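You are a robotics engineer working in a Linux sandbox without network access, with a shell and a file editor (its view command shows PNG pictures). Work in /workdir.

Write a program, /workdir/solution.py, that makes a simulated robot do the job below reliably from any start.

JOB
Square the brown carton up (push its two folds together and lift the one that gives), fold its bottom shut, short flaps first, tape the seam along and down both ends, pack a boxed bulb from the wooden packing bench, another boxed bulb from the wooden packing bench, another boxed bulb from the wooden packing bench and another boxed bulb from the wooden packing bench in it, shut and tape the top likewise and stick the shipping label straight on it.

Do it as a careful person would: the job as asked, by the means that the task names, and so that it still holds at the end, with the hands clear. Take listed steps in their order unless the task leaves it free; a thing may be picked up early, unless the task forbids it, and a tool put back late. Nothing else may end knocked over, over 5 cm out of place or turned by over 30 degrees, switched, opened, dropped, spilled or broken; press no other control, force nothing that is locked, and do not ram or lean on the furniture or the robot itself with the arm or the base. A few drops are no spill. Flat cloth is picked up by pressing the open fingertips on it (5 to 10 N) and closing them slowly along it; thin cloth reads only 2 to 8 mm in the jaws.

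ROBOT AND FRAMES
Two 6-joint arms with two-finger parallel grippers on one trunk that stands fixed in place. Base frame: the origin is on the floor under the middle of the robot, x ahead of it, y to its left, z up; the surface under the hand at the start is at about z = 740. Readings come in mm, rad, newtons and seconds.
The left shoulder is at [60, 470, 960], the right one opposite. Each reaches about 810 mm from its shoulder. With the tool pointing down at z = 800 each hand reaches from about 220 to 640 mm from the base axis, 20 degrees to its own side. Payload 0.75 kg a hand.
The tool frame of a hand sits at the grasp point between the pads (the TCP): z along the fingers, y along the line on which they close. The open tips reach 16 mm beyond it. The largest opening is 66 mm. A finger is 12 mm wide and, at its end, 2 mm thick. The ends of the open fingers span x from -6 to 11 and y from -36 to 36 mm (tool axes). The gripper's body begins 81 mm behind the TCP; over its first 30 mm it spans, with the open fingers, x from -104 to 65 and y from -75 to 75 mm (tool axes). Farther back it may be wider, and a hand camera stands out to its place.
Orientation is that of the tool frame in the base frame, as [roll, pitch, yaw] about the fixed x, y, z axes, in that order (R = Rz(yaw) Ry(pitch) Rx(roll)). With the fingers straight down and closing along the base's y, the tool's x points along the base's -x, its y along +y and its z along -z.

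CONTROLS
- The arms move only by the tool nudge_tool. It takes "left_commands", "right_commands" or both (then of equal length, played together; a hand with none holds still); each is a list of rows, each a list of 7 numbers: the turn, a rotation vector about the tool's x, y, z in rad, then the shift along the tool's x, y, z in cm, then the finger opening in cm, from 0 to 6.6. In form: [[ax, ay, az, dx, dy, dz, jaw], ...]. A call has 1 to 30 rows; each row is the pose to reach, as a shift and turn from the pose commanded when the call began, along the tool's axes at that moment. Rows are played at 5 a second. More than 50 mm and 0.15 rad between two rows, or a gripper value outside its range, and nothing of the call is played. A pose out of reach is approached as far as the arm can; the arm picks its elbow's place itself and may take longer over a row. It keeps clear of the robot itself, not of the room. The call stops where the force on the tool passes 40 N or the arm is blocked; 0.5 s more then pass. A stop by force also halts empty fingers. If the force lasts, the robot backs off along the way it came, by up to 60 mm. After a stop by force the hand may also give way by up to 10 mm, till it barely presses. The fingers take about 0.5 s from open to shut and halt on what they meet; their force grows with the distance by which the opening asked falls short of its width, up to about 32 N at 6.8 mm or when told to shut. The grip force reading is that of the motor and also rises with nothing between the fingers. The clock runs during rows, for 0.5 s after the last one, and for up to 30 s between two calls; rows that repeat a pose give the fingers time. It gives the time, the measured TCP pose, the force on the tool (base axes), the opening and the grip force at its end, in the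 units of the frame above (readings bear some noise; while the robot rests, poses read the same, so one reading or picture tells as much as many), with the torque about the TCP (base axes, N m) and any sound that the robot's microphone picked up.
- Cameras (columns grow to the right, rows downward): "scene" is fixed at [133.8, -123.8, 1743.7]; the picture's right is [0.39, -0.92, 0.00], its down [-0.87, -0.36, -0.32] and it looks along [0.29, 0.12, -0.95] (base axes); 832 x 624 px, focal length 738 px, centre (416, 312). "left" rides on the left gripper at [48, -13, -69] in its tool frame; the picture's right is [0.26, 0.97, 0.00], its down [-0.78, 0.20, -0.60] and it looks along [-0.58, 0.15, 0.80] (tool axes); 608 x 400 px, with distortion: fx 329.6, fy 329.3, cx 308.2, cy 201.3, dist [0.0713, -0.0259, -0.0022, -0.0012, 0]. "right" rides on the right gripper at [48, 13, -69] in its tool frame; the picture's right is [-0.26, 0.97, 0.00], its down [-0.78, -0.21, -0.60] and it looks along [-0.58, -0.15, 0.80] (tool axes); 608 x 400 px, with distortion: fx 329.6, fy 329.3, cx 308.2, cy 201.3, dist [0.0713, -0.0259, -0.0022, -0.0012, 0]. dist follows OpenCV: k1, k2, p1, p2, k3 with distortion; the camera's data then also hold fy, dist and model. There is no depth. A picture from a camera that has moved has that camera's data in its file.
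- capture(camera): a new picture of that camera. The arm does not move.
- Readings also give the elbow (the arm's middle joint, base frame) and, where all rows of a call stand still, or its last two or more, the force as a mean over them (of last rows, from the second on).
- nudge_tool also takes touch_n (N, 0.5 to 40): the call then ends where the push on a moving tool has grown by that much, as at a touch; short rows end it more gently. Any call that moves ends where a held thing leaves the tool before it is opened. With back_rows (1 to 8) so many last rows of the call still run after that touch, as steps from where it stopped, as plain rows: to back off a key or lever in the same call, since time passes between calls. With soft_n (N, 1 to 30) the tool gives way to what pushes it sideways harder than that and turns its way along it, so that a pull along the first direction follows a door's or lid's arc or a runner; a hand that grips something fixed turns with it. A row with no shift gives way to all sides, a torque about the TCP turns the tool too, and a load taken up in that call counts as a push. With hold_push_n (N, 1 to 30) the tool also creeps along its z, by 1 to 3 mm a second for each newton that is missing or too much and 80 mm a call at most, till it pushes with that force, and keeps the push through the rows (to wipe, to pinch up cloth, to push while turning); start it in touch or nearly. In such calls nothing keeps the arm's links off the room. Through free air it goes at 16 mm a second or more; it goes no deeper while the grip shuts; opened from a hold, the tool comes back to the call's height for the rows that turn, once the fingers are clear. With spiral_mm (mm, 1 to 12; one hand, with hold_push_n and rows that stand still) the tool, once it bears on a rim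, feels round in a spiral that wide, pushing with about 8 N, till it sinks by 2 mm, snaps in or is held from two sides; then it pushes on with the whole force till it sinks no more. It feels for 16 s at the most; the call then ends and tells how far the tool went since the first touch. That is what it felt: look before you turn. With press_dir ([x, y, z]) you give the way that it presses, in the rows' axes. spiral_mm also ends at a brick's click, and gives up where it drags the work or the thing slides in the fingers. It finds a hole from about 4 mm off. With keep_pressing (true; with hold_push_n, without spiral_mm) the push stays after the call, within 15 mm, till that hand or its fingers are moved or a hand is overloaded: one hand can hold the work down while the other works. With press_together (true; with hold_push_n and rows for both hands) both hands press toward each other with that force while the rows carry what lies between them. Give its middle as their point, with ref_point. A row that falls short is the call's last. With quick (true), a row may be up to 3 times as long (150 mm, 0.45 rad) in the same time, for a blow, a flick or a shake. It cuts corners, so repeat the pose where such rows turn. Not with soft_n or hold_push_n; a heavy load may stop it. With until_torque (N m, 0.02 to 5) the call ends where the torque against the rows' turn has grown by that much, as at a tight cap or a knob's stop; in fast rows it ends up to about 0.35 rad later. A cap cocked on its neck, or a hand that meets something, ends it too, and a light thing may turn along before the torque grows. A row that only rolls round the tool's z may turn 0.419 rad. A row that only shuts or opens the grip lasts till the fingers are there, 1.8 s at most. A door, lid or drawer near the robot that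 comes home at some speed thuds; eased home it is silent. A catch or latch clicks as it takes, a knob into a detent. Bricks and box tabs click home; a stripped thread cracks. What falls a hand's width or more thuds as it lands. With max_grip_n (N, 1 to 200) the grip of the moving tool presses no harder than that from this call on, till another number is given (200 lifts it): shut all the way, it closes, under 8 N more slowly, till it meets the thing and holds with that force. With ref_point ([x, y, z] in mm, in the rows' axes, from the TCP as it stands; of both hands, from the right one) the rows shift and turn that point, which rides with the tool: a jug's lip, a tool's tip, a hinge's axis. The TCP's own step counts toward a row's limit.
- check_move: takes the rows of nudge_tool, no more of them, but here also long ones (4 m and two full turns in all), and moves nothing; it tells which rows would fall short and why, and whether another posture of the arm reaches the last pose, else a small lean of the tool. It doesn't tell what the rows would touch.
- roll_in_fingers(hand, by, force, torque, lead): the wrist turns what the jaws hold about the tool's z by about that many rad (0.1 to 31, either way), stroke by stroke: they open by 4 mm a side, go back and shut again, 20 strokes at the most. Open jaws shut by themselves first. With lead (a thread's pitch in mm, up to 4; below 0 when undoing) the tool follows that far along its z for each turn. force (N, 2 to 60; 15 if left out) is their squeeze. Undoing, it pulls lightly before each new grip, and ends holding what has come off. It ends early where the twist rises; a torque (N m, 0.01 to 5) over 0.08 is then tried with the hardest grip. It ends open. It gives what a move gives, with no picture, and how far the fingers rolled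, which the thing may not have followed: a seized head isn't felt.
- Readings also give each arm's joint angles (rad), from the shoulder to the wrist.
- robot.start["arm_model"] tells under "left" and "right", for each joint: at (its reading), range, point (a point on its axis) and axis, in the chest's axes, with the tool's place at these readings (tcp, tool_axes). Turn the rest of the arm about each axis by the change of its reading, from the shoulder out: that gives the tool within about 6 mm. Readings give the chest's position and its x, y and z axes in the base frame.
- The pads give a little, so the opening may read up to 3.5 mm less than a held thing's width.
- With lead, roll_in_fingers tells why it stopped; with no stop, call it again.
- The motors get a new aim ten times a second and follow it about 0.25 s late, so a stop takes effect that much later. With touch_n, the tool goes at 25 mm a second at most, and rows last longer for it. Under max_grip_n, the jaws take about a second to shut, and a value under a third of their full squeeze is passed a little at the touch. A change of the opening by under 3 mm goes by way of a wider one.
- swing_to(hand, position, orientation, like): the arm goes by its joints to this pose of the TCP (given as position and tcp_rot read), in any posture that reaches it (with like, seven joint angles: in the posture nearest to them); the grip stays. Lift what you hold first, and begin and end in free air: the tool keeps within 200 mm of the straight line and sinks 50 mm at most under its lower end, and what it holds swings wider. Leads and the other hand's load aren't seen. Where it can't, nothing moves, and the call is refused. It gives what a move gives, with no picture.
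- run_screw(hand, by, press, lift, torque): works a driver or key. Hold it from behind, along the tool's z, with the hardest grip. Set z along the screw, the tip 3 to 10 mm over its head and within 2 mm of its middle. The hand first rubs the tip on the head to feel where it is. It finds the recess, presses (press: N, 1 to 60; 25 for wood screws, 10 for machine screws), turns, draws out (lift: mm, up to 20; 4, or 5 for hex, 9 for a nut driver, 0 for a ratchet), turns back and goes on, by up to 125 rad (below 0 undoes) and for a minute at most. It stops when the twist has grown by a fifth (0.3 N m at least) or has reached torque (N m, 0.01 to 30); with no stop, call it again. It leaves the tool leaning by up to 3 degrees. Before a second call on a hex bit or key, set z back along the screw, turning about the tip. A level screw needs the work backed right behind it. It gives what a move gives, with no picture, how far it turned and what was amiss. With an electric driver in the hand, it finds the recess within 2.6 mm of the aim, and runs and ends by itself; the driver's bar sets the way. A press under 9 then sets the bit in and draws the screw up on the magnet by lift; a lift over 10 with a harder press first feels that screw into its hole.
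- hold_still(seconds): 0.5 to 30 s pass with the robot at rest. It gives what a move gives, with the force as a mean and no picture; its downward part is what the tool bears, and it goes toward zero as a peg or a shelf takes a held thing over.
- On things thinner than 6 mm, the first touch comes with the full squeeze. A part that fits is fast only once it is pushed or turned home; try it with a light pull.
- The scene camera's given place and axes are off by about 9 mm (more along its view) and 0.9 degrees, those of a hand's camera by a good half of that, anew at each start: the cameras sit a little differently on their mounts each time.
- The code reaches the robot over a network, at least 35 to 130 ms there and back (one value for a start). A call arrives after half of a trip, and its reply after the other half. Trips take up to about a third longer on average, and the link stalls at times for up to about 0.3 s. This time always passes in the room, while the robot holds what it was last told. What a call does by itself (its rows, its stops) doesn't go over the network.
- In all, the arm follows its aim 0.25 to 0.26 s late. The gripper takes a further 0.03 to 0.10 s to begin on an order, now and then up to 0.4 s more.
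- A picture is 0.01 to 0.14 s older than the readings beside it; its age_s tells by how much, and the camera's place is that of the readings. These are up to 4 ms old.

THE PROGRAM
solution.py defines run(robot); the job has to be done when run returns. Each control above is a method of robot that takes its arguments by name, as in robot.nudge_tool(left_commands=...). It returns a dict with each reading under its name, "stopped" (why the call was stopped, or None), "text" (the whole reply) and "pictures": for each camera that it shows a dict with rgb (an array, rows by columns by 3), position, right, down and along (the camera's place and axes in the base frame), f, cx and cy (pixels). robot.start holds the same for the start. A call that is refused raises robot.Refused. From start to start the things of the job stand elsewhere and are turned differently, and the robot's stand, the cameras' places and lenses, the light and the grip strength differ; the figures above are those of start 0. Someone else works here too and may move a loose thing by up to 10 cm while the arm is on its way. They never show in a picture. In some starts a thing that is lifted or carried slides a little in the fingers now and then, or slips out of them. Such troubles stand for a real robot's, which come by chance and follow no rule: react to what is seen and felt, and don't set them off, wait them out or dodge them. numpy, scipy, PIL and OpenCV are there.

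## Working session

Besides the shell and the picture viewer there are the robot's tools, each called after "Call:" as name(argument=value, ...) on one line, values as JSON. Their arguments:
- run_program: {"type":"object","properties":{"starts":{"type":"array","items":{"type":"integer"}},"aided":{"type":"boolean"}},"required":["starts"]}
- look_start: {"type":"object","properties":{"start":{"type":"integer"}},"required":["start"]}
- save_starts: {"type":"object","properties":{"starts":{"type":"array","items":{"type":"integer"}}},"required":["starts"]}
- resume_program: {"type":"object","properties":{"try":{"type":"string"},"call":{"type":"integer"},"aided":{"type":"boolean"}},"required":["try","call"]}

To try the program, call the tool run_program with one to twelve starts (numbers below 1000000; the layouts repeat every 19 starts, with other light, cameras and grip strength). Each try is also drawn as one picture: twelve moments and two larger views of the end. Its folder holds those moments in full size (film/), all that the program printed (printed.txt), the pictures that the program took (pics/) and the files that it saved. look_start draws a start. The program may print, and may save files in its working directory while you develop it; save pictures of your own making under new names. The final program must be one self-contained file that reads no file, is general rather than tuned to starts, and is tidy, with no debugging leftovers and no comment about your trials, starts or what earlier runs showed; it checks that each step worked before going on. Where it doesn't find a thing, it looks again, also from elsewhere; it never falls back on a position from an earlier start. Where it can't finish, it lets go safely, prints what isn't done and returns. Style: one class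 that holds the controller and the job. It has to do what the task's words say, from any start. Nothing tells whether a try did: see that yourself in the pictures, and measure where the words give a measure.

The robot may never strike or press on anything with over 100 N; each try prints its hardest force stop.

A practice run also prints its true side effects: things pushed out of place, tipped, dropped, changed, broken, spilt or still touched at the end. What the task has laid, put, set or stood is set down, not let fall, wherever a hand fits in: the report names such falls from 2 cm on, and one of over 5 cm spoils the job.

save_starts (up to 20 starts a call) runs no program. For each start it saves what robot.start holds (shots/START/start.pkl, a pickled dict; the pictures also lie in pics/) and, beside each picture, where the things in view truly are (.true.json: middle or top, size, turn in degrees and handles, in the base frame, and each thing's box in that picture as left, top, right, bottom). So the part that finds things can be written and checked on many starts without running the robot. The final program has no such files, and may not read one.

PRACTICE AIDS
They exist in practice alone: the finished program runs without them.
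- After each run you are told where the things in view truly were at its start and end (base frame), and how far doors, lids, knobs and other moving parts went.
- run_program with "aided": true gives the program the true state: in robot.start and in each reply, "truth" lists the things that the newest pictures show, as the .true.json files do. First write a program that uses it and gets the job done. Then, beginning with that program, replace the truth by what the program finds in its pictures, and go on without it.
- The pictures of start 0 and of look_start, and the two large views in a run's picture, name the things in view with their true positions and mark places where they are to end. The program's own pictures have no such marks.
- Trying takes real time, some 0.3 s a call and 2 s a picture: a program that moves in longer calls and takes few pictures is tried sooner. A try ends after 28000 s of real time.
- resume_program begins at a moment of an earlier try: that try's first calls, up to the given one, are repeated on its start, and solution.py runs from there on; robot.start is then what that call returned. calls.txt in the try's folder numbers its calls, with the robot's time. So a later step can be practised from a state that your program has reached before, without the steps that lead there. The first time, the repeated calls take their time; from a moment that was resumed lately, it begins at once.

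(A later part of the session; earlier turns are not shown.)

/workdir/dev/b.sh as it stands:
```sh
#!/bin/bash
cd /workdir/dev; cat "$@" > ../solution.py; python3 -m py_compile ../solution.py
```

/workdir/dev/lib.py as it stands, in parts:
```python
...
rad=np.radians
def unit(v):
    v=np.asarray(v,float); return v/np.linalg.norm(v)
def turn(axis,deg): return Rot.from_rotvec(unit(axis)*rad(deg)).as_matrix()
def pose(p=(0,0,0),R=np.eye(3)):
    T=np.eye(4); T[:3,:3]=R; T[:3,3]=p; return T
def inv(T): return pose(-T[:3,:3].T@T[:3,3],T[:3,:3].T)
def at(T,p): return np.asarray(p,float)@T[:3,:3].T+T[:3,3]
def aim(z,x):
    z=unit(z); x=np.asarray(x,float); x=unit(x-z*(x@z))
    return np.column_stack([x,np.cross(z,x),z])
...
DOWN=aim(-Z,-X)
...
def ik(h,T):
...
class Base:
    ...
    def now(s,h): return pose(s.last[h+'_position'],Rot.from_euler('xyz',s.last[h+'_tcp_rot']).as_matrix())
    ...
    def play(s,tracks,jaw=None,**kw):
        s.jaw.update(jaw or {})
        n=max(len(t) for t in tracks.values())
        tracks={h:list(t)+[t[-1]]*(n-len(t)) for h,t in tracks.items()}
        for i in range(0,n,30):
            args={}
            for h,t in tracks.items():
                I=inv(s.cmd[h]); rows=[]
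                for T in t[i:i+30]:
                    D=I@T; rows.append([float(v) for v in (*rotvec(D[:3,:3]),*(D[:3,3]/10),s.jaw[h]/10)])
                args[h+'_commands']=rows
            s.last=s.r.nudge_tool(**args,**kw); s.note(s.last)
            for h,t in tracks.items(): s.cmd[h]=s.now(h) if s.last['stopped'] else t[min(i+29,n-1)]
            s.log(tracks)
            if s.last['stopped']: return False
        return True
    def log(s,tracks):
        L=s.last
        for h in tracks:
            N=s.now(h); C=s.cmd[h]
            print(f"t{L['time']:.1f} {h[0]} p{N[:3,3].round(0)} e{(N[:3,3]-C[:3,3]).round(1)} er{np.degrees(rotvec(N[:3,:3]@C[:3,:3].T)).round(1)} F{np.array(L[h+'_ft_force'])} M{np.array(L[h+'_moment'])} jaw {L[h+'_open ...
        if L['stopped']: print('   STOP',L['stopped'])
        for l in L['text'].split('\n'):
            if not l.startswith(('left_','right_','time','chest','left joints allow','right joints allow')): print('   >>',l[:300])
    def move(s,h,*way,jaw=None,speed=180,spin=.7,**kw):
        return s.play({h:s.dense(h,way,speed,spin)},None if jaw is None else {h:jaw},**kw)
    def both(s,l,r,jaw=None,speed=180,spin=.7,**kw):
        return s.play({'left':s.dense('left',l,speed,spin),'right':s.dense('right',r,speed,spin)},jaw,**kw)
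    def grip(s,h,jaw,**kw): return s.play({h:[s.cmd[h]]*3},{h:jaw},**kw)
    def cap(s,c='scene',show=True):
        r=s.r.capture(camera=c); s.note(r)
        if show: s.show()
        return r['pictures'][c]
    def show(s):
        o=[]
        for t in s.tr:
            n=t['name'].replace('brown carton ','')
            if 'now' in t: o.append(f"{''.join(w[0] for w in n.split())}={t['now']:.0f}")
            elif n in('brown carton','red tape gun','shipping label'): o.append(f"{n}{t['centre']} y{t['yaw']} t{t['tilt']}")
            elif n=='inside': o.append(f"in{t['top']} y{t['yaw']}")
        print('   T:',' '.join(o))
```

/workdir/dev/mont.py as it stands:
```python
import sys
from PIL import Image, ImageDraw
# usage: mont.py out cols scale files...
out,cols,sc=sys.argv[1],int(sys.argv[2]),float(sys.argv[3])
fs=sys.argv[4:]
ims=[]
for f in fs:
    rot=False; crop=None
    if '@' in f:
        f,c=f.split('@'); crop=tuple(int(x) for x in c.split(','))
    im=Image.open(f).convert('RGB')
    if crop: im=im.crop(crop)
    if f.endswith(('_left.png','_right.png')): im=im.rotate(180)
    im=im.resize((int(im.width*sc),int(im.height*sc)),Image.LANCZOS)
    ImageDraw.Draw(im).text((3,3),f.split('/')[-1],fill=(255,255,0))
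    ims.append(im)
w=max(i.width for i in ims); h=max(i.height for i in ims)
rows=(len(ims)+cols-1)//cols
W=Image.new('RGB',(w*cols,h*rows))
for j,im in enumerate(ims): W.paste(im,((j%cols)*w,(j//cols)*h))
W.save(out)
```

Call:
run_program(starts=[10], aided=true)

```text
start 10: the program ran to its end; ended at 33 s after 24 calls; force stops 0; side effects: none; picture: runs/004_start10/film.png
truly, at the start (base frame, mm): brown carton middle [390.0, -40.0, 742.0], turned -90.0 degrees; boxed bulb middle [467.0, 173.0, 764.0], turned 148.0 degrees; brown carton inside top [340.0, -40.0, 823.0], turned -90.0 degrees; boxed bulb middle [309.0, 265.0, 764.0], turned -4.0 degrees; boxed bulb middle [435.0, 264.0, 764.0], turned 5.0 degrees; boxed bulb middle [303.0, 170.0, 764.0], turned 3.0 degrees; shipping label middle [575.0, 215.0, 815.0], turned -90.0 degrees; brown carton left bottom flap middle [298.0, 0.0, 748.0], turned to 0.0 degrees (shut 90.0, open 0.0); brown carton front bottom flap middle [294.0, -40.0, 742.0], turned to 0.0 degrees (shut 90.0, open 0.0); label feeder middle [601.0, 215.0, 777.0], turned -90.0 degrees; brown carton left wall middle [390.0, 0.0, 748.0], turned to 2.0 degrees (shut 90.0, open 0.0); brown carton back bottom flap middle [294.0, -200.0, 751.0], turned to 0.0 degrees (shut 90.0, open 0.0); brown carton back wall middle [390.0, -200.0, 751.0], turned to 178.0 degrees (shut 90.0, open 0.0); brown carton left top flap middle [482.0, 0.0, 748.0], turned to 0.0 degrees (shut 90.0, open 0.0); brown carton front top flap middle [486.0, -40.0, 742.0], turned to 0.0 degrees (shut 90.0, open 0.0); brown carton back top flap middle [486.0, -200.0, 751.0], turned to 0.0 degrees (shut 90.0, open 0.0)
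truly, at the end (base frame, mm): brown carton middle [390.0, -40.0, 742.0], turned -90.0 degrees; boxed bulb middle [467.0, 173.0, 764.0], turned 148.0 degrees; brown carton inside top [340.0, -40.0, 823.0], turned -90.0 degrees; boxed bulb middle [309.0, 265.0, 764.0], turned -4.0 degrees; boxed bulb middle [435.0, 264.0, 764.0], turned 5.0 degrees; boxed bulb middle [303.0, 170.0, 764.0], turned 3.0 degrees; shipping label middle [575.0, 215.0, 815.0], turned -90.0 degrees; brown carton left wall middle [390.0, 0.0, 748.0], turned to 2.0 degrees (shut 90.0, open 0.0); brown carton left bottom flap middle [298.0, 0.0, 748.0], turned to 0.0 degrees (shut 90.0, open 0.0); brown carton left top flap middle [482.0, 0.0, 748.0], turned to 0.0 degrees (shut 90.0, open 0.0); brown carton front bottom flap middle [294.0, -40.0, 742.0], turned to 0.0 degrees (shut 90.0, open 0.0); brown carton front top flap middle [486.0, -40.0, 742.0], turned to 0.0 degrees (shut 90.0, open 0.0); brown carton back wall middle [390.0, -200.0, 751.0], turned to 178.0 degrees (shut 90.0, open 0.0); brown carton back top flap middle [486.0, -200.0, 751.0], turned to 0.0 degrees (shut 90.0, open 0.0); brown carton back bottom flap middle [294.0, -200.0, 751.0], turned to 0.0 degrees (shut 90.0, open 0.0); red tape gun middle [422.0, -439.0, 769.0], turned -1.0 degrees
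truly, parts that move: brown carton left bottom flap turns from 90 (shut) to 0 (open) degrees: 0 at the start, 0 to 0 on the way, 0 at the end; brown carton front bottom flap turns from 90 (shut) to 0 (open) degrees: 0 at the start, 0 to 0 on the way, 0 at the end; brown carton left wall turns from 90 (shut) to 0 (open) degrees: 2 at the start, 2 to 2 on the way, 2 at the end; brown carton back bottom flap turns from 90 (shut) to 0 (open) degrees: 0 at the start, 0 to 0 on the way, 0 at the end; brown carton back wall turns from 90 (shut) to 0 (open) degrees: 178 at the start, 178 to 178 on the way, 178 at the end; brown carton left top flap turns from 90 (shut) to 0 (open) degrees: 0 at the start, 0 to 0 on the way, 0 at the end; brown carton front top flap turns from 90 (shut) to 0 (open) degrees: 0 at the start, 0 to 0 on the way, 0 at the end; brown carton back top flap turns from 90 (shut) to 0 (open) degrees: 0 at the start, 0 to 0 on the way, 0 at the end
0] y-90.0 t0 in[340.0, -40.0, 823.0] y-90.0 shipping label[575.0, 215.0, 815.0] y-90.0 t0 lw=2 rw=2 red tape gun[423.0, -446.0, 770.0] y5.0 t3 lbf=0 rtf=-0 rbf=-0 ltf=0 bw=178 fbf=0
t13.3 l p[389.  94. 785.] e[-0.7  2.3  2.9] er[-0.2  0.1 -0.1] F[-2.6  1.   1.2] M[-0.04  0.07 -0.05] jaw 40.1 0.1
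t13.3 r p[ 388. -335.  774.] e[-2.1 -4.9 -3.2] er[-0.3  1.2 -1.2] F[-0.1 -0.1  0.9] M[-0.13 -0.06  0.1 ] jaw 40.1 0.2
   T: brown carton[390.0, -40.0, 742.0] y-90.0 t0 in[340.0, -40.0, 823.0] y-90.0 shipping label[575.0, 215.0, 815.0] y-90.0 t0 lw=2 rw=2 red tape gun[422.0, -442.0, 770.0] y1.0 t2 lbf=0 rtf=-0 rbf=-0 bw=178 ltf=0 fbf=0
t14.6 l p[388.  90. 784.] e[-1.5  1.4  2.1] er[-0.2 -0.  -0.2] F[-1.5  1.8  0.5] M[-0.04  0.06 -0.06] jaw 40.1 0.1
t14.6 r p[ 390. -330.  774.] e[-0.5 -7.7 -2.7] er[-0.5  1.7 -2. ] F[-1.9 -1.3  1.9] M[-0.23  0.11  0.02] jaw 40.1 0.1
   T: brown carton[390.0, -40.0, 742.0] y-90.0 t0 in[340.0, -40.0, 823.0] y-90.0 shipping label[575.0, 215.0, 815.0] y-90.0 t0 lw=2 rw=2 red tape gun[422.0, -440.0, 769.0] y-1.0 t0 lbf=0 rtf=-0 bw=178 rbf=-0 ltf=0 fbf=0
t17.0 r p[ 389. -317.  822.] e[-0.9 -4.3 -6.6] er[-0.7  1.9 -1.8] F[-0.1  0.1 -3. ] M[-0.06 -0.09 -0.05] jaw 40.1 0.1
   T: brown carton[390.0, -40.0, 742.0] y-90.0 t0 in[340.0, -40.0, 823.0] y-90.0 shipping label[575.0, 215.0, 815.0] y-90.0 t0 lw=2 rw=2 lbf=0 ltf=0 bw=178 red tape gun[422.0, -439.0, 769.0] y-1.0 t0 rtf=-0 rbf=-0 fbf=0
t20.2 r p[ 392. -273.  883.] e[ 2.4 -4.7 -9.2] er[-0.9  2.  -1.6] F[ 0.5  0.7 -2.8] M[-0.05 -0.06 -0.03] jaw 40.1 0.0
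   T: brown carton[390.0, -40.0, 742.0] y-90.0 t0 in[340.0, -40.0, 823.0] y-90.0 shipping label[575.0, 215.0, 815.0] y-90.0 t0 lw=2 lbf=0 ltf=0 rw=2 bw=178 fbf=0 ftf=0 rtf=-0 rbf=-0
t24.1 r p[ 396. -175.  924.] e[ 5.7 -4.4 -2.6] er[-0.9  1.  -1.5] F[-2.2 -1.9  0.8] M[0.01 0.08 0.04] jaw 40.1 0.1
   T: brown carton[390.0, -40.0, 742.0] y-90.0 t0 in[340.0, -40.0, 823.0] y-90.0 shipping label[575.0, 215.0, 815.0] y-90.0 t0 lw=2 lbf=0 ltf=0 fbf=0 ftf=0 bw=178 rw=2 btf=0 bbf=0
t26.7 r p[ 397. -270.  921.] e[ 7.  -0.3 -4.9] er[-0.8  1.2 -1.7] F[ 3.   0.3 -0.8] M[-0.03 -0.01 -0.08] jaw 40.1 0.1
   T: brown carton[390.0, -40.0, 742.0] y-90.0 t0 in[340.0, -40.0, 823.0] y-90.0 shipping label[575.0, 215.0, 815.0] y-90.0 t0 lw=2 lbf=0 ltf=0 fbf=0 ftf=0 rw=2 bw=178 rtf=-0 btf=0
   T: brown carton[390.0, -40.0, 742.0] y-90.0 t0 in[340.0, -40.0, 823.0] y-90.0 shipping label[575.0, 215.0, 815.0] y-90.0 t0 lw=2 lbf=0 ltf=0 fbf=0 ftf=0 rw=2 bw=178 rtf=-0 btf=0
```

```bash
cd /workdir/runs/004_start10; grep -v "T:" printed.txt | head -24; ls pics | grep png | tr '\n' ' '; cd pics; f=$(ls *_left.png | sed -n 3p); g=$(ls *_right.png | sed -n 3p); python3 /workdir/dev/mont.py /tmp/a.png 2 1 $f $g $(ls *_scene.png | sed -n 3p)@100,200,708,600
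```

```text
/workdir/runs/004_start10 True
t2.8 l p[331. 332. 998.] e[ 1.2  1.7 -2.3] er[ 0.3  0.5 -0. ] F[ 2.7 -2.1  1. ] M[0.   0.09 0.  ] jaw 66.0 0.3
t2.8 r p[ 350. -400.  996.] e[-0.1 -0.5 -3.9] er[0.5 0.9 0.2] F[ 3.  -1.1  1.2] M[-0.01  0.08  0.02] jaw 66.0 0.0
t6.2 l p[391. 107. 916.] e[0.9 1.8 3.5] er[ 0.1 -0.4 -0.5] F[-0.4  0.1  0.2] M[ 0.05  0.02 -0.09] jaw 40.1 0.1
t6.2 r p[ 391. -347.  916.] e[0.8 3.2 3.2] er[ 0.6 -0.5  0.6] F[1.2 0.2 0.7] M[0.01 0.02 0.09] jaw 40.1 0.1
t8.0 l p[392. 104. 791.] e[ 2.4 -1.3  3.6] er[-0.3 -0.4 -0.4] F[0.4 0.1 1.3] M[-0.01  0.03 -0.07] jaw 40.1 0.1
t8.0 r p[ 390. -346.  794.] e[-0.4  3.7  6.5] er[ 0.8 -0.4  0.2] F[ 0.3 -0.2  1. ] M[0.04 0.05 0.03] jaw 40.1 0.0
t9.5 l p[392. 104. 781.] e[0. 0. 0.] er[0. 0. 0.] F[ 0.4 -1.6  5.5] M[ 0.88  0.   -0.01] jaw 40.1 0.0
   STOP stopped in row 5 (left hand): the force on the tool changed by as much as was asked; the commanded pose now lies on the row's line, as far along as the tool got
   >> stopped in row 5 (left hand): the force on the tool changed by as much as was asked; the commanded pose now lies on the row's line, as far along as the tool got
t11.6 r p[ 388. -344.  776.] e[0. 0. 0.] er[0. 0. 0.] F[0.2 0.9 3.7] M[-0.27 -0.23  0.06] jaw 40.1 0.5
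   STOP stopped in row 7 (right hand): the force on the tool changed by as much as was asked; the commanded pose now lies on the row's line, as far along as the tool got
   >> stopped in row 7 (right hand): the force on the tool changed by as much as was asked; the commanded pose now lies on the row's line, as far along as the tool got
t13.3 l p[389.  94. 785.] e[-0.7  2.3  2.9] er[-0.2  0.1 -0.1] F[-2.6  1.   1.2] M[-0.04  0.07 -0.05] jaw 40.1 0.1
t13.3 r p[ 388. -335.  774.] e[-2.1 -4.9 -3.2] er[-0.3  1.2 -1.2] F[-0.1 -0.1  0.9] M[-0.13 -0.06  0.1 ] jaw 40.1 0.2
t14.6 l p[388.  90. 784.] e[-1.5  1.4  2.1] er[-0.2 -0.  -0.2] F[-1.5  1.8  0.5] M[-0.04  0.06 -0.06] jaw 40.1 0.1
t14.6 r p[ 390. -330.  774.] e[-0.5 -7.7 -2.7] er[-0.5  1.7 -2. ] F[-1.9 -1.3  1.9] M[-0.23  0.11  0.02] jaw 40.1 0.1
t17.0 r p[ 389. -317.  822.] e[-0.9 -4.3 -6.6] er[-0.7  1.9 -1.8] F[-0.1  0.1 -3. ] M[-0.06 -0.09 -0.05] jaw 40.1 0.1
t20.2 r p[ 392. -273.  883.] e[ 2.4 -4.7 -9.2] er[-0.9  2.  -1.6] F[ 0.5  0.7 -2.8] M[-0.05 -0.06 -0.03] jaw 40.1 0.0
t24.1 r p[ 396. -175.  924.] e[ 5.7 -4.4 -2.6] er[-0.9  1.  -1.5] F[-2.2 -1.9  0.8] M[0.01 0.08 0.04] jaw 40.1 0.1
t26.7 r p[ 397. -270.  921.] e[ 7.  -0.3 -4.9] er[-0.8  1.2 -1.7] F[ 3.   0.3 -0.8] M[-0.03 -0.01 -0.08] jaw 40.1 0.1
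000_left.png 000_right.png 000_scene.png 002_scene.png 004_left.png 005_right.png 010_left.png 011_right.png 013_scene.png 015_scene.png 017_scene.png 019_scene.png 021_scene.png 023_scene.png 026_scene.png 
```

View /tmp/a.png

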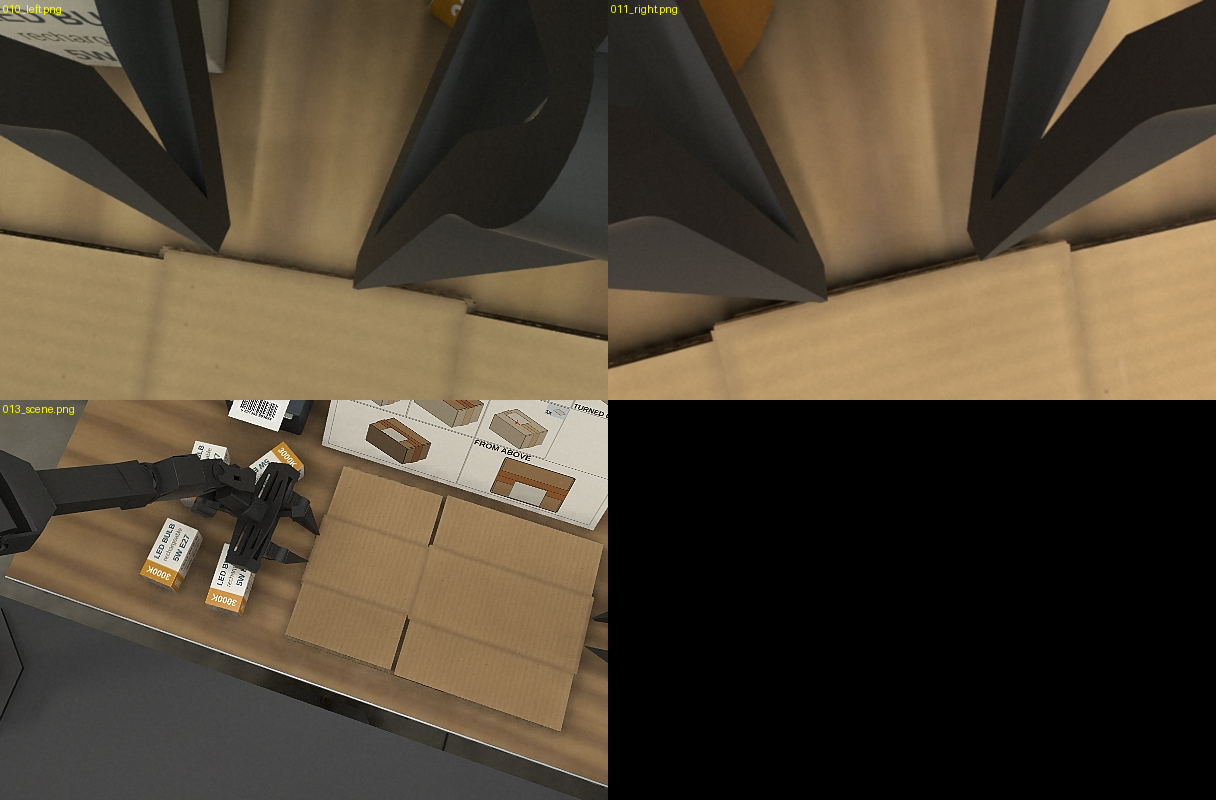

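```bash
cd /workdir; cat > dev/e2.py <<'EOF'
def run(robot):
    s=Base(robot)
    out=[]
    s.move('left',pose([330,330,1000],DOWN))
    cam=robot.start['pictures']['scene']
    c=cam['position']+cam['along']*520
    z=unit(-cam['right']*0.75-cam['down']*0.66)
    p=c+z*90
    s.move('right',pose([330,-150,1150],DOWN))
    for roll,jaw in ((0,66),(0,0),(90,0),(-90,66),(180,66)):
        R=aim(z,cam['along'])@turn(Z,roll)
        print(ik('right',pose(p,R)))
        if roll==180: s.move('right',pose(p,aim(z,cam['along'])@turn(Z,-120)))
        if roll==-90: s.move('right',pose(p,aim(z,cam['along'])))
        s.move('right',pose(p,R),jaw=jaw); s.grip('right',jaw)
        out.append((s.cap(show=False),s.now('right'),jaw))
    pickle.dump(out,open('hand.pkl','wb'))
EOF
dev/b.sh lib.py e2.py; sed -i 's/            if not l.startswith((/            if l!=L["stopped"] and not l.startswith((/' dev/lib.py
```

```text
(no output)
```

Call:
run_program(starts=[0])

```text
start 0: the program ran to its end; ended at 27 s after 19 calls; force stops 0; side effects: none; picture: runs/005_start0/film.png
truly, at the start (base frame, mm): boxed bulb middle [303.0, 70.0, 764.0], turned 3.0 degrees; brown carton inside top [340.0, -140.0, 823.0], turned -90.0 degrees; boxed bulb middle [407.0, 20.0, 764.0], turned 178.0 degrees; boxed bulb middle [435.0, 164.0, 764.0], turned 5.0 degrees; boxed bulb middle [309.0, 165.0, 764.0], turned -4.0 degrees; shipping label middle [575.0, 115.0, 815.0], turned -90.0 degrees; brown carton left wall middle [390.0, -100.0, 748.0], turned to 2.0 degrees (shut 90.0, open 0.0); brown carton back wall middle [390.0, -300.0, 751.0], turned to 178.0 degrees (shut 90.0, open 0.0); brown carton front bottom flap middle [294.0, -140.0, 742.0], turned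 to 0.0 degrees (shut 90.0, open 0.0); brown carton left bottom flap middle [298.0, -100.0, 748.0], turned to 0.0 degrees (shut 90.0, open 0.0); brown carton front top flap middle [486.0, -140.0, 742.0], turned to 0.0 degrees (shut 90.0, open 0.0); brown carton back bottom flap middle [294.0, -300.0, 751.0], turned to 0.0 degrees (shut 90.0, open 0.0); brown carton left top flap middle [482.0, -100.0, 748.0], turned to 0.0 degrees (shut 90.0, open 0.0); brown carton back top flap middle [486.0, -300.0, 751.0], turned to 0.0 degrees (shut 90.0, open 0.0); label feeder middle [601.0, 115.0, 777.0], turned -90.0 degrees; carton leaflet middle [642.0, -190.0, 873.0], turned -90.0 degrees
truly, at the end (base frame, mm): boxed bulb middle [303.0, 70.0, 764.0], turned 3.0 degrees; boxed bulb middle [407.0, 20.0, 764.0], turned 178.0 degrees; boxed bulb middle [435.0, 164.0, 764.0], turned 5.0 degrees; boxed bulb middle [309.0, 165.0, 764.0], turned -4.0 degrees; shipping label middle [575.0, 115.0, 815.0], turned -90.0 degrees; label feeder middle [601.0, 115.0, 777.0], turned -90.0 degrees
truly, parts that move: brown carton left wall turns from 90 (shut) to 0 (open) degrees: 2 at the start, 2 to 2 on the way, 2 at the end; brown carton back wall turns from 90 (shut) to 0 (open) degrees: 178 at the start, 178 to 178 on the way, 178 at the end; brown carton front bottom flap turns from 90 (shut) to 0 (open) degrees: 0 at the start, 0 to 0 on the way, 0 at the end; brown carton left bottom flap turns from 90 (shut) to 0 (open) degrees: 0 at the start, 0 to 0 on the way, 0 at the end; brown carton front top flap turns from 90 (shut) to 0 (open) degrees: 0 at the start, 0 to 0 on the way, 0 at the end; brown carton back bottom flap turns from 90 (shut) to 0 (open) degrees: 0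 at the start, 0 to 0 on the way, 0 at the end; brown carton left top flap turns from 90 (shut) to 0 (open) degrees: 0 at the start, 0 to 0 on the way, 0 at the end; brown carton back top flap turns from 90 (shut) to 0 (open) degrees: 0 at the start, 0 to 0 on the way, 0 at the end
t1.6 l p[ 333.  329. 1000.] e[ 3.  -0.7  0.3] er[-0.3 -0.   0.2] F[ 2.3 -0.7  1. ] M[ 0.   -0.12  0.03] jaw 66.0 0.0
t3.1 r p[ 329. -150. 1149.] e[-0.6  0.  -0.9] er[ 0.1 -0.2  0.2] F[-2.5 -2.6 -1.8] M[0.08 0.   0.01] jaw 66.0 0.1
[array([ 1.01,  0.02,  1.65,  2.44,  0.41, -2.68]), array([ 1.01,  0.02,  1.65, -0.7 , -0.41,  0.46])]
t6.5 r p[ 311.   -7. 1255.] e[ -2.1 -31.3 -14.5] er[ -8.8  15.7 -10.5] F[-1.1  0.9  0.7] M[-0.09  0.02 -0.03] jaw 66.0 0.0
   >> right hand out of reach, approached as far as the arm can: row 14 (row 14: the arm can't take that pose from this posture; short by 9.0 mm and 0.087 rad)
t7.6 r p[ 311.   -7. 1255.] e[ -2.  -31.3 -14.9] er[ -8.8  15.6 -10.5] F[ 0.1 -0.1  1. ] M[-0.06 -0.01 -0.02] jaw 66.0 0.1
[array([ 1.01,  0.02,  1.65,  2.44,  0.41, -2.68]), array([ 1.01,  0.02,  1.65, -0.7 , -0.41,  0.46])]
t8.8 r p[ 311.   -7. 1255.] e[ -1.9 -31.2 -15.3] er[ -8.7  15.9 -10.6] F[0.3 0.3 1.8] M[-0.03  0.   -0.03] jaw 0.0 22.1
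t10.0 r p[ 311.   -7. 1254.] e[ -1.8 -31.2 -15.6] er[ -8.8  15.8 -10.5] F[-0.5  0.1  1.9] M[-0.08  0.03 -0.03] jaw 0.0 21.8
[array([ 1.01,  0.02,  1.65,  2.44,  0.41, -1.11]), array([ 1.01,  0.02,  1.65, -0.7 , -0.41,  2.04])]
t13.0 r p[ 312.   -6. 1252.] e[ -1.3 -30.8 -18.2] er[ -9.   15.8 -10.1] F[-0.7 -1.2 -0.6] M[ 0.03 -0.02 -0.03] jaw 0.0 22.6
t14.1 r p[ 312.   -6. 1252.] e[ -1.1 -30.8 -18.3] er[ -9.   15.8 -10.1] F[-0.1 -0.7 -0.2] M[ 0.07 -0.05  0.  ] jaw 0.0 22.1
[array([1.01, 0.02, 1.65, 2.44, 0.41, 2.04]), array([ 1.01,  0.02,  1.65, -0.7 , -0.41, -1.11])]
t17.2 r p[ 314.   -8. 1252.] e[  1.1 -32.1 -17.8] er[ -8.8  15.9 -10.7] F[-0.5 -0.3 -0.1] M[ 0.   -0.01  0.03] jaw 0.0 22.2
t20.2 r p[ 314.   -7. 1253.] e[  0.5 -31.6 -17.1] er[ -8.7  15.6 -11.2] F[ 0.3  0.  -0.2] M[ 0.02 -0.09  0.04] jaw 65.9 0.0
t21.4 r p[ 314.   -7. 1252.] e[  0.4 -31.5 -18.3] er[ -9.   15.7 -11.3] F[0.2 0.  0.1] M[ 0.02 -0.06  0.05] jaw 65.9 0.1
[array([1.01, 0.02, 1.65, 2.44, 0.41, 0.46]), array([ 1.01,  0.02,  1.65, -0.7 , -0.41, -2.68])]
t22.8 r p[ 314.   -8. 1253.] e[  0.4 -31.8 -16.8] er[ -8.4  15.9 -11.2] F[-0.3 -0.2 -0.9] M[ 0.04 -0.01  0.06] jaw 65.9 0.1
t25.3 r p[ 312.   -7. 1254.] e[ -0.6 -30.9 -16.2] er[ -8.2  15.4 -11.4] F[-0.2  0.2  0.3] M[ 0.   -0.02 -0.04] jaw 65.9 0.0
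t26.5 r p[ 312.   -6. 1253.] e[ -0.7 -30.8 -16.5] er[ -8.2  15.6 -11.4] F[0.5 1.1 0.6] M[-0.03 -0.02 -0.04] jaw 65.9 0.1
```

```bash
cd /workdir; cat > /tmp/h.py <<'EOF'
import pickle,sys,numpy as np,cv2
sys.path.insert(0,'dev')
from lib import *
D=pickle.load(open('runs/005_start0/hand.pkl','rb'))
tiles=[]
for k,(pic,T,jaw) in enumerate(D[:4]):
    # rectify onto the tool plane facing the camera
    ax=1 if k<2 else 0
    S=2.2
    a,z=np.meshgrid(np.arange(-140,140,1/S),np.arange(-260,40,1/S))
    P=np.zeros(a.shape+(3,)); P[...,ax]=a; P[...,2]=z
    W=at(T,P)-pic['position']
    u=pic['cx']+pic['f']*(W@pic['right'])/(W@pic['along']); v=pic['cy']+pic['f']*(W@pic['down'])/(W@pic['along'])
    im=cv2.remap(pic['rgb'],u.astype('f4'),v.astype('f4'),cv2.INTER_CUBIC)
    im=(255*(im/255.)**.6).astype('u1')
    for g in range(-120,140,40):
        x=int((g+140)*S); cv2.line(im,(x,0),(x,999),(255,0,0) if g==0 else (0,160,255),1); cv2.putText(im,str(g),(x+2,12),0,.4,(255,0,0))
    for g in range(-240,40,40):
        y=int((g+260)*S); cv2.line(im,(0,y),(999,y),(255,0,0) if g==0 else (0,160,255),1); cv2.putText(im,str(g),(2,y-2),0,.4,(255,0,0))
    print(at(inv(T),pic['position']))
    tiles.append(im)
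cv2.imwrite('/tmp/a.png',np.vstack([np.hstack(tiles[:2]),np.hstack(tiles[2:])])[...,::-1])
EOF
python3 /tmp/h.py
```

```text
[-486.51   71.93 -205.03]
[-486.7    73.63 -205.87]
[  74.83  488.92 -207.45]
[ -70.65 -489.   -209.61]
```

View /tmp/a.png

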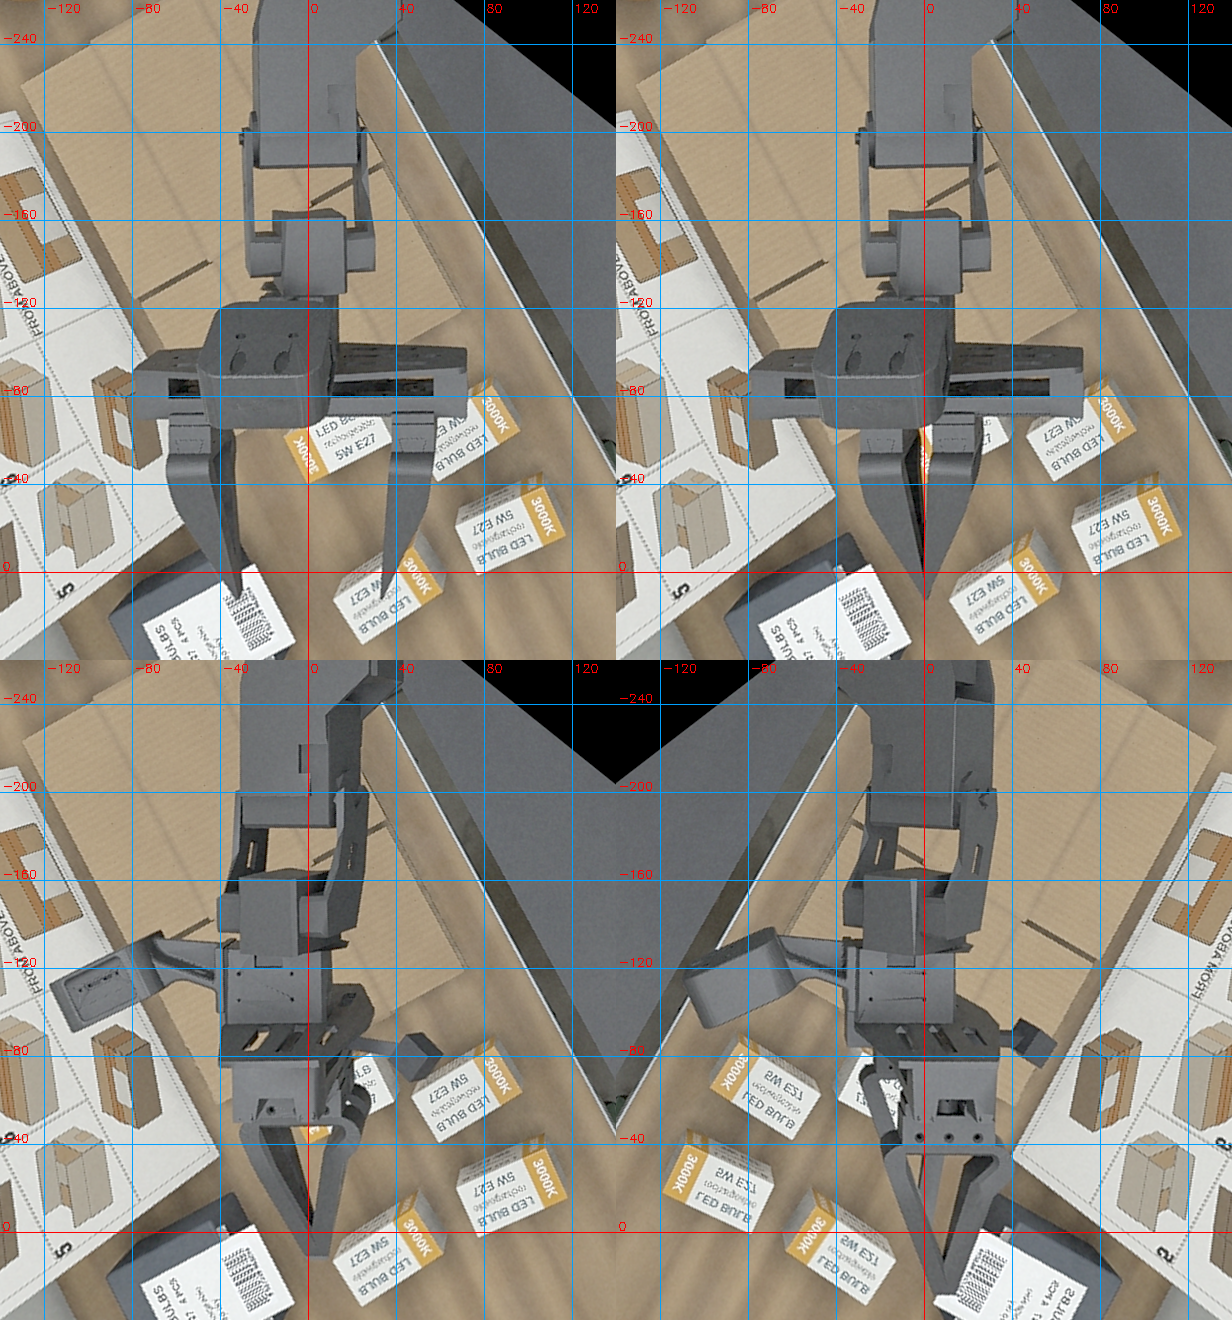

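```bash
cd /workdir; python3 - <<'EOF'
s=open('dev/lib.py').read()
s=s.replace("s.cmd[h]=s.now(h) if s.last['stopped'] else t[min(i+29,n-1)]","s.cmd[h]=s.now(h) if s.last['stopped'] or h+' hand out of reach' in s.last['text'] else t[min(i+29,n-1)]")
s=s.replace("print('   STOP',L['stopped'])","print('   STOP',L['stopped'][:110])")
s+='''
def tip(p,R): return pose(np.array(p,float)-16*R[:,2],R)
'''
open('dev/lib.py','w').write(s)
EOF
cat > dev/e1.py <<'EOF'
def run(robot):
    s=Base(robot)
    cx,cy=390,-40
    RL=aim([0,-np.tan(rad(25)),-1],[0,1,0]); RR=aim([0,np.tan(rad(17)),-1],[0,-1,0])
    tipL=lambda p,R=RL: tip(p,R)
    tipR=lambda p,R=RR: tip(p,R)
    s.both([tipL([cx,cy+135,900])],[tipR([cx,cy-300,900])],jaw={'left':40,'right':40})
    s.both([tipL([cx,cy+135,765])],[tipR([cx,cy-300,765])])
    s.move('left',tipL([cx,cy+135,720]),speed=20,touch_n=5)
    s.move('right',tipR([cx,cy-300,720]),speed=20,touch_n=5)
    zl=at(s.now('left'),[0,0,16])[2]; zr=at(s.now('right'),[0,0,16])[2]
    s.both([tipL([cx,cy+124,zl+1])],[tipR([cx,cy-284,zr+1])],speed=20)
    s.both([tipL([cx,cy+116,zl+1])],[tipR([cx,cy-270,zr+1])],speed=20)
    s.cap()
    for a0,a1 in ((0,20),(20,60),(60,90)):
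        if a0==60: s.move('left',tipL([cx,cy+200,850]))
        s.move('right',*[tipR([cx,cy-120-150*np.cos(rad(a)),zr+1+148*np.sin(rad(a))]) for a in np.arange(a0+5,a1+1,5)],speed=60)
        s.cap()
    s.move('right',tipR([cx,cy-220,zr+150]),speed=60)
    s.cap()
    robot.hold_still(seconds=5)
    s.cap()
EOF
dev/b.sh lib.py e1.py
```

```text
(no output)
```

Call:
run_program(starts=[10], aided=true)

```text
start 10: the program ran to its end; ended at 32 s after 18 calls; force stops 0; side effects: none; picture: runs/006_start10/film.png
truly, at the start (base frame, mm): brown carton middle [390.0, -40.0, 742.0], turned -90.0 degrees; boxed bulb middle [467.0, 173.0, 764.0], turned 148.0 degrees; brown carton inside top [340.0, -40.0, 823.0], turned -90.0 degrees; boxed bulb middle [309.0, 265.0, 764.0], turned -4.0 degrees; boxed bulb middle [435.0, 264.0, 764.0], turned 5.0 degrees; boxed bulb middle [303.0, 170.0, 764.0], turned 3.0 degrees; shipping label middle [575.0, 215.0, 815.0], turned -90.0 degrees; brown carton left bottom flap middle [298.0, 0.0, 748.0], turned to 0.0 degrees (shut 90.0, open 0.0); brown carton front bottom flap middle [294.0, -40.0, 742.0], turned to 0.0 degrees (shut 90.0, open 0.0); label feeder middle [601.0, 215.0, 777.0], turned -90.0 degrees; brown carton left wall middle [390.0, 0.0, 748.0], turned to 2.0 degrees (shut 90.0, open 0.0); brown carton back bottom flap middle [294.0, -200.0, 751.0], turned to 0.0 degrees (shut 90.0, open 0.0); brown carton back wall middle [390.0, -200.0, 751.0], turned to 178.0 degrees (shut 90.0, open 0.0); brown carton left top flap middle [482.0, 0.0, 748.0], turned to 0.0 degrees (shut 90.0, open 0.0); brown carton front top flap middle [486.0, -40.0, 742.0], turned to 0.0 degrees (shut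 90.0, open 0.0); brown carton back top flap middle [486.0, -200.0, 751.0], turned to 0.0 degrees (shut 90.0, open 0.0)
truly, at the end (base frame, mm): boxed bulb middle [467.0, 179.0, 764.0], turned 153.0 degrees; brown carton inside top [346.0, 31.0, 823.0], turned -94.0 degrees; boxed bulb middle [309.0, 265.0, 764.0], turned -4.0 degrees; boxed bulb middle [435.0, 264.0, 764.0], turned 5.0 degrees; boxed bulb middle [304.0, 176.0, 764.0], turned -3.0 degrees; shipping label middle [575.0, 215.0, 815.0], turned -90.0 degrees; brown carton left wall middle [399.0, 67.0, 748.0], turned to 2.0 degrees (shut 90.0, open 0.0); brown carton left bottom flap middle [307.0, 74.0, 748.0], turned to 0.0 degrees (shut 90.0, open 0.0); brown carton left top flap middle [491.0, 60.0, 748.0], turned to 0.2 degrees (shut 90.0, open 0.0); brown carton front bottom flap middle [300.0, 34.0, 742.0], turned to 0.4 degrees (shut 90.0, open 0.0); brown carton right top flap middle [473.0, -179.0, 745.0], turned to 0.0 degrees (shut 90.0, open 0.0); brown carton back wall middle [384.0, -133.0, 751.0], turned to 178.0 degrees (shut 90.0, open 0.0); brown carton front top flap middle [492.0, 20.0, 742.0], turned to 0.2 degrees (shut 90.0, open 0.0); brown carton back top flap middle [480.0, -140.0, 751.0], turned to 0.3 degrees (shut 90.0, open 0.0); brown carton back bottom flap middle [288.0, -125.0, 751.0], turned to 0.5 degrees (shut 90.0, open 0.0); red tape gun middle [424.0, -448.0, 769.0], turned 5.0 degrees
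truly, parts that move: brown carton left bottom flap turns from 90 (shut) to 0 (open) degrees: 0 at the start, 0 to 0 on the way, 0 at the end; brown carton front bottom flap turns from 90 (shut) to 0 (open) degrees: 0 at the start, 0 to 0.4 on the way, 0.4 at the end; brown carton left wall turns from 90 (shut) to 0 (open) degrees: 2 at the start, 2 to 2.1 on the way, 2 at the end; brown carton back bottom flap turns from 90 (shut) to 0 (open) degrees: 0 at the start, 0 to 0.5 on the way, 0.5 at the end; brown carton back wall turns from 90 (shut) to 0 (open) degrees: 178 at the start, 178 to 178 on the way, 178 at the end; brown carton left top flap turns from 90 (shut) to 0 (open) degrees: 0 at the start, 0 to 0.2 on the way, 0.2 at the end; brown carton front top flap turns from 90 (shut) to 0 (open) degrees: 0 at the start, 0 to 0.2 on the way, 0.2 at the end; brown carton back top flap turns from 90 (shut) to 0 (open) degrees: 0 at the start, 0 to 0.3 on the way, 0.3 at the end
 er[0. 0. 0.] F[-0.8  0.   4.2] M[-0.04 -0.17 -0.03] jaw 40.1 0.7
   STOP stopped in row 11 (right hand): the force on the tool changed by as much as was asked; the commanded pose now 
t10.8 l p[390.  92. 766.] e[0.3 1.1 1.8] er[ 0.1 -0.3  0.2] F[-1.6  1.8  1.3] M[ 0.01 -0.05 -0.01] jaw 40.1 0.0
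t10.8 r p[ 392. -338.  758.] e[ 2.2 -9.7 -0.6] er[-0.3  0.2 -1.8] F[ 2.1 -3.5  3. ] M[-0.06 -0.05 -0.09] jaw 40.5 1.5
t12.3 l p[391.  86. 767.] e[1.4 3.2 2.9] er[ 0.1 -0.4 -0. ] F[-3.   5.2  3.3] M[-0.01  0.02 -0.02] jaw 40.1 0.5
t12.3 r p[ 389. -325.  758.] e[ -1.  -10.   -0.1] er[-0.5  0.2 -0.4] F[-1.3 -5.5  0.4] M[-0.01  0.08  0.14] jaw 40.1 0.0
   T: brown carton[391.0, -38.0, 742.0] y-90.0 t0 in[341.0, -38.0, 824.0] y-90.0 shipping label[575.0, 215.0, 815.0] y-90.0 t0 lw=2 lbf=0 bw=178 ltf=0 red tape gun[424.0, -448.0, 769.0] y5.0 t0 fbf=0 bbf=0 ftf=0 btf=0
t14.7 r p[ 388. -322.  799.] e[ -1.6 -16.   -9.7] er[-1.2  1.1 -0.7] F[-0.4 -7.2 -2.6] M[-0.06 -0.07  0.13] jaw 40.1 0.2
   T: brown carton[391.0, -37.0, 754.0] y-90.0 t6 in[341.0, -29.0, 836.0] y-90.0 shipping label[575.0, 215.0, 815.0] y-90.0 t0 lw=2 lbf=0 ltf=0 bw=178 red tape gun[424.0, -448.0, 769.0] y5.0 t0 fbf=0 ftf=0 bbf=0 btf=0
t18.7 r p[ 412. -294.  877.] e[ 21.5 -53.9  -9.2] er[-3.1 -0.3 -2.7] F[ -0.4 -24.6   6. ] M[-0.16  0.12  0.5 ] jaw 39.8 0.0
   T: brown carton[405.0, -22.0, 778.0] y-88.0 t18 in[354.0, 1.0, 856.0] y-88.0 shipping label[575.0, 215.0, 815.0] y-90.0 t0 lw=2 lbf=0 ltf=0 bw=178 fbf=0 ftf=-0 bbf=0 btf=0 red tape gun[424.0, -448.0, 769.0] y5.0 t0
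t20.3 l p[392. 164. 859.] e[ 2.1 -3.1 -5.4] er[0.2 0.2 0.2] F[ 1.9 -2.5 -1.1] M[ 0.   -0.09  0.07] jaw 40.1 0.0
t23.3 r p[ 390. -167.  904.] e[-0.5 -2.5 -1.9] er[-0.5  0.1 -0.2] F[-1.8 -2.6  0.3] M[ 0.06 -0.1  -0.03] jaw 40.1 0.0
   T: brown carton[396.0, 27.0, 742.0] y-94.0 t0 in[346.0, 31.0, 823.0] y-94.0 shipping label[575.0, 215.0, 815.0] y-90.0 t0 lw=2 bw=178 lbf=0 btf=0 ltf=0 bbf=0 fbf=0 ftf=0
t25.9 r p[ 390. -263.  901.] e[ 0.   1.9 -6.4] er[-0.8  0.6  0.1] F[ 3.5  1.4 -1. ] M[ 0.   -0.12 -0.01] jaw 40.1 0.0
   T: brown carton[396.0, 27.0, 742.0] y-94.0 t0 in[346.0, 31.0, 823.0] y-94.0 shipping label[575.0, 215.0, 815.0] y-90.0 t0 lw=2 lbf=0 ltf=0 fbf=0 bw=178 ftf=0 btf=0 bbf=0 red tape gun[424.0, -448.0, 769.0] y5.0 t0
   T: brown carton[396.0, 27.0, 742.0] y-94.0 t0 in[346.0, 31.0, 823.0] y-94.0 shipping label[575.0, 215.0, 815.0] y-90.0 t0 lw=2 lbf=0 ltf=0 fbf=0 bw=178 ftf=0 btf=0 bbf=0 red tape gun[424.0, -448.0, 769.0] y5.0 t0
```

```bash
cd /workdir; python3 - <<'EOF'
s=open('dev/lib.py').read()
s=s.replace("        if L['stopped']: print","        s.show()\n        if L['stopped']: print")
s=s.replace("""        print('   T:',' '.join(o))""","""        o=sorted(o); new=[x for x in o if x not in getattr(s,'shown',[])]; s.shown=set(o)|(set() if new else getattr(s,'shown',set()))
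        if new: print('   T:',' '.join(new))""")
open('dev/lib.py','w').write(s)
EOF
cat > dev/e1.py <<'EOF'
def run(robot):
    s=Base(robot)
    cx,cy=390,-40
    RL=aim([0,-np.tan(rad(27)),-1],[-1,0,0]); RR=aim([0,np.tan(rad(12)),-1],[-1,0,0])
    tipL=lambda p,R=RL: tip(p,R)
    tipR=lambda p,R=RR: tip(p,R)
    s.both([tipL([cx,cy+135,900])],[tipR([cx,cy-300,900])],jaw={'left':0,'right':0})
    s.both([tipL([cx,cy+135,765])],[tipR([cx,cy-300,765])])
    s.cap()
    s.move('left',tipL([cx,cy+135,720]),speed=20,touch_n=5)
    s.move('right',tipR([cx,cy-300,720]),speed=20,touch_n=5)
    zl=at(s.now('left'),[0,0,16])[2]; zr=at(s.now('right'),[0,0,16])[2]
    s.both([tipL([cx,cy+122,zl-2])],[tipR([cx,cy-282,zr+1])],speed=20)
    s.cap('left')
    s.both([tipL([cx,cy+112,zl-2])],[tipR([cx,cy-262,zr+1])],speed=20)
    for a0,a1 in ((0,10),(10,20),(20,40),(40,60),(60,90)):
        if s.truth['left wall']['now']<a0*.4: return
        if a0==60: s.move('left',tipL([cx,cy+200,850]))
        r=142+min(a1,40)/5
        s.move('right',*[tipR([cx,cy-120-r*np.cos(rad(a)),zr+1+158*np.sin(rad(a))]) for a in np.arange(a0+5,a1+1,5)],speed=60)
        s.cap()
    s.move('right',tipR([cx,cy-220,zr+150]),speed=60)
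    s.cap()
    robot.hold_still(seconds=5)
    s.cap()
EOF
dev/b.sh lib.py e1.py
```

```text
(no output)
```

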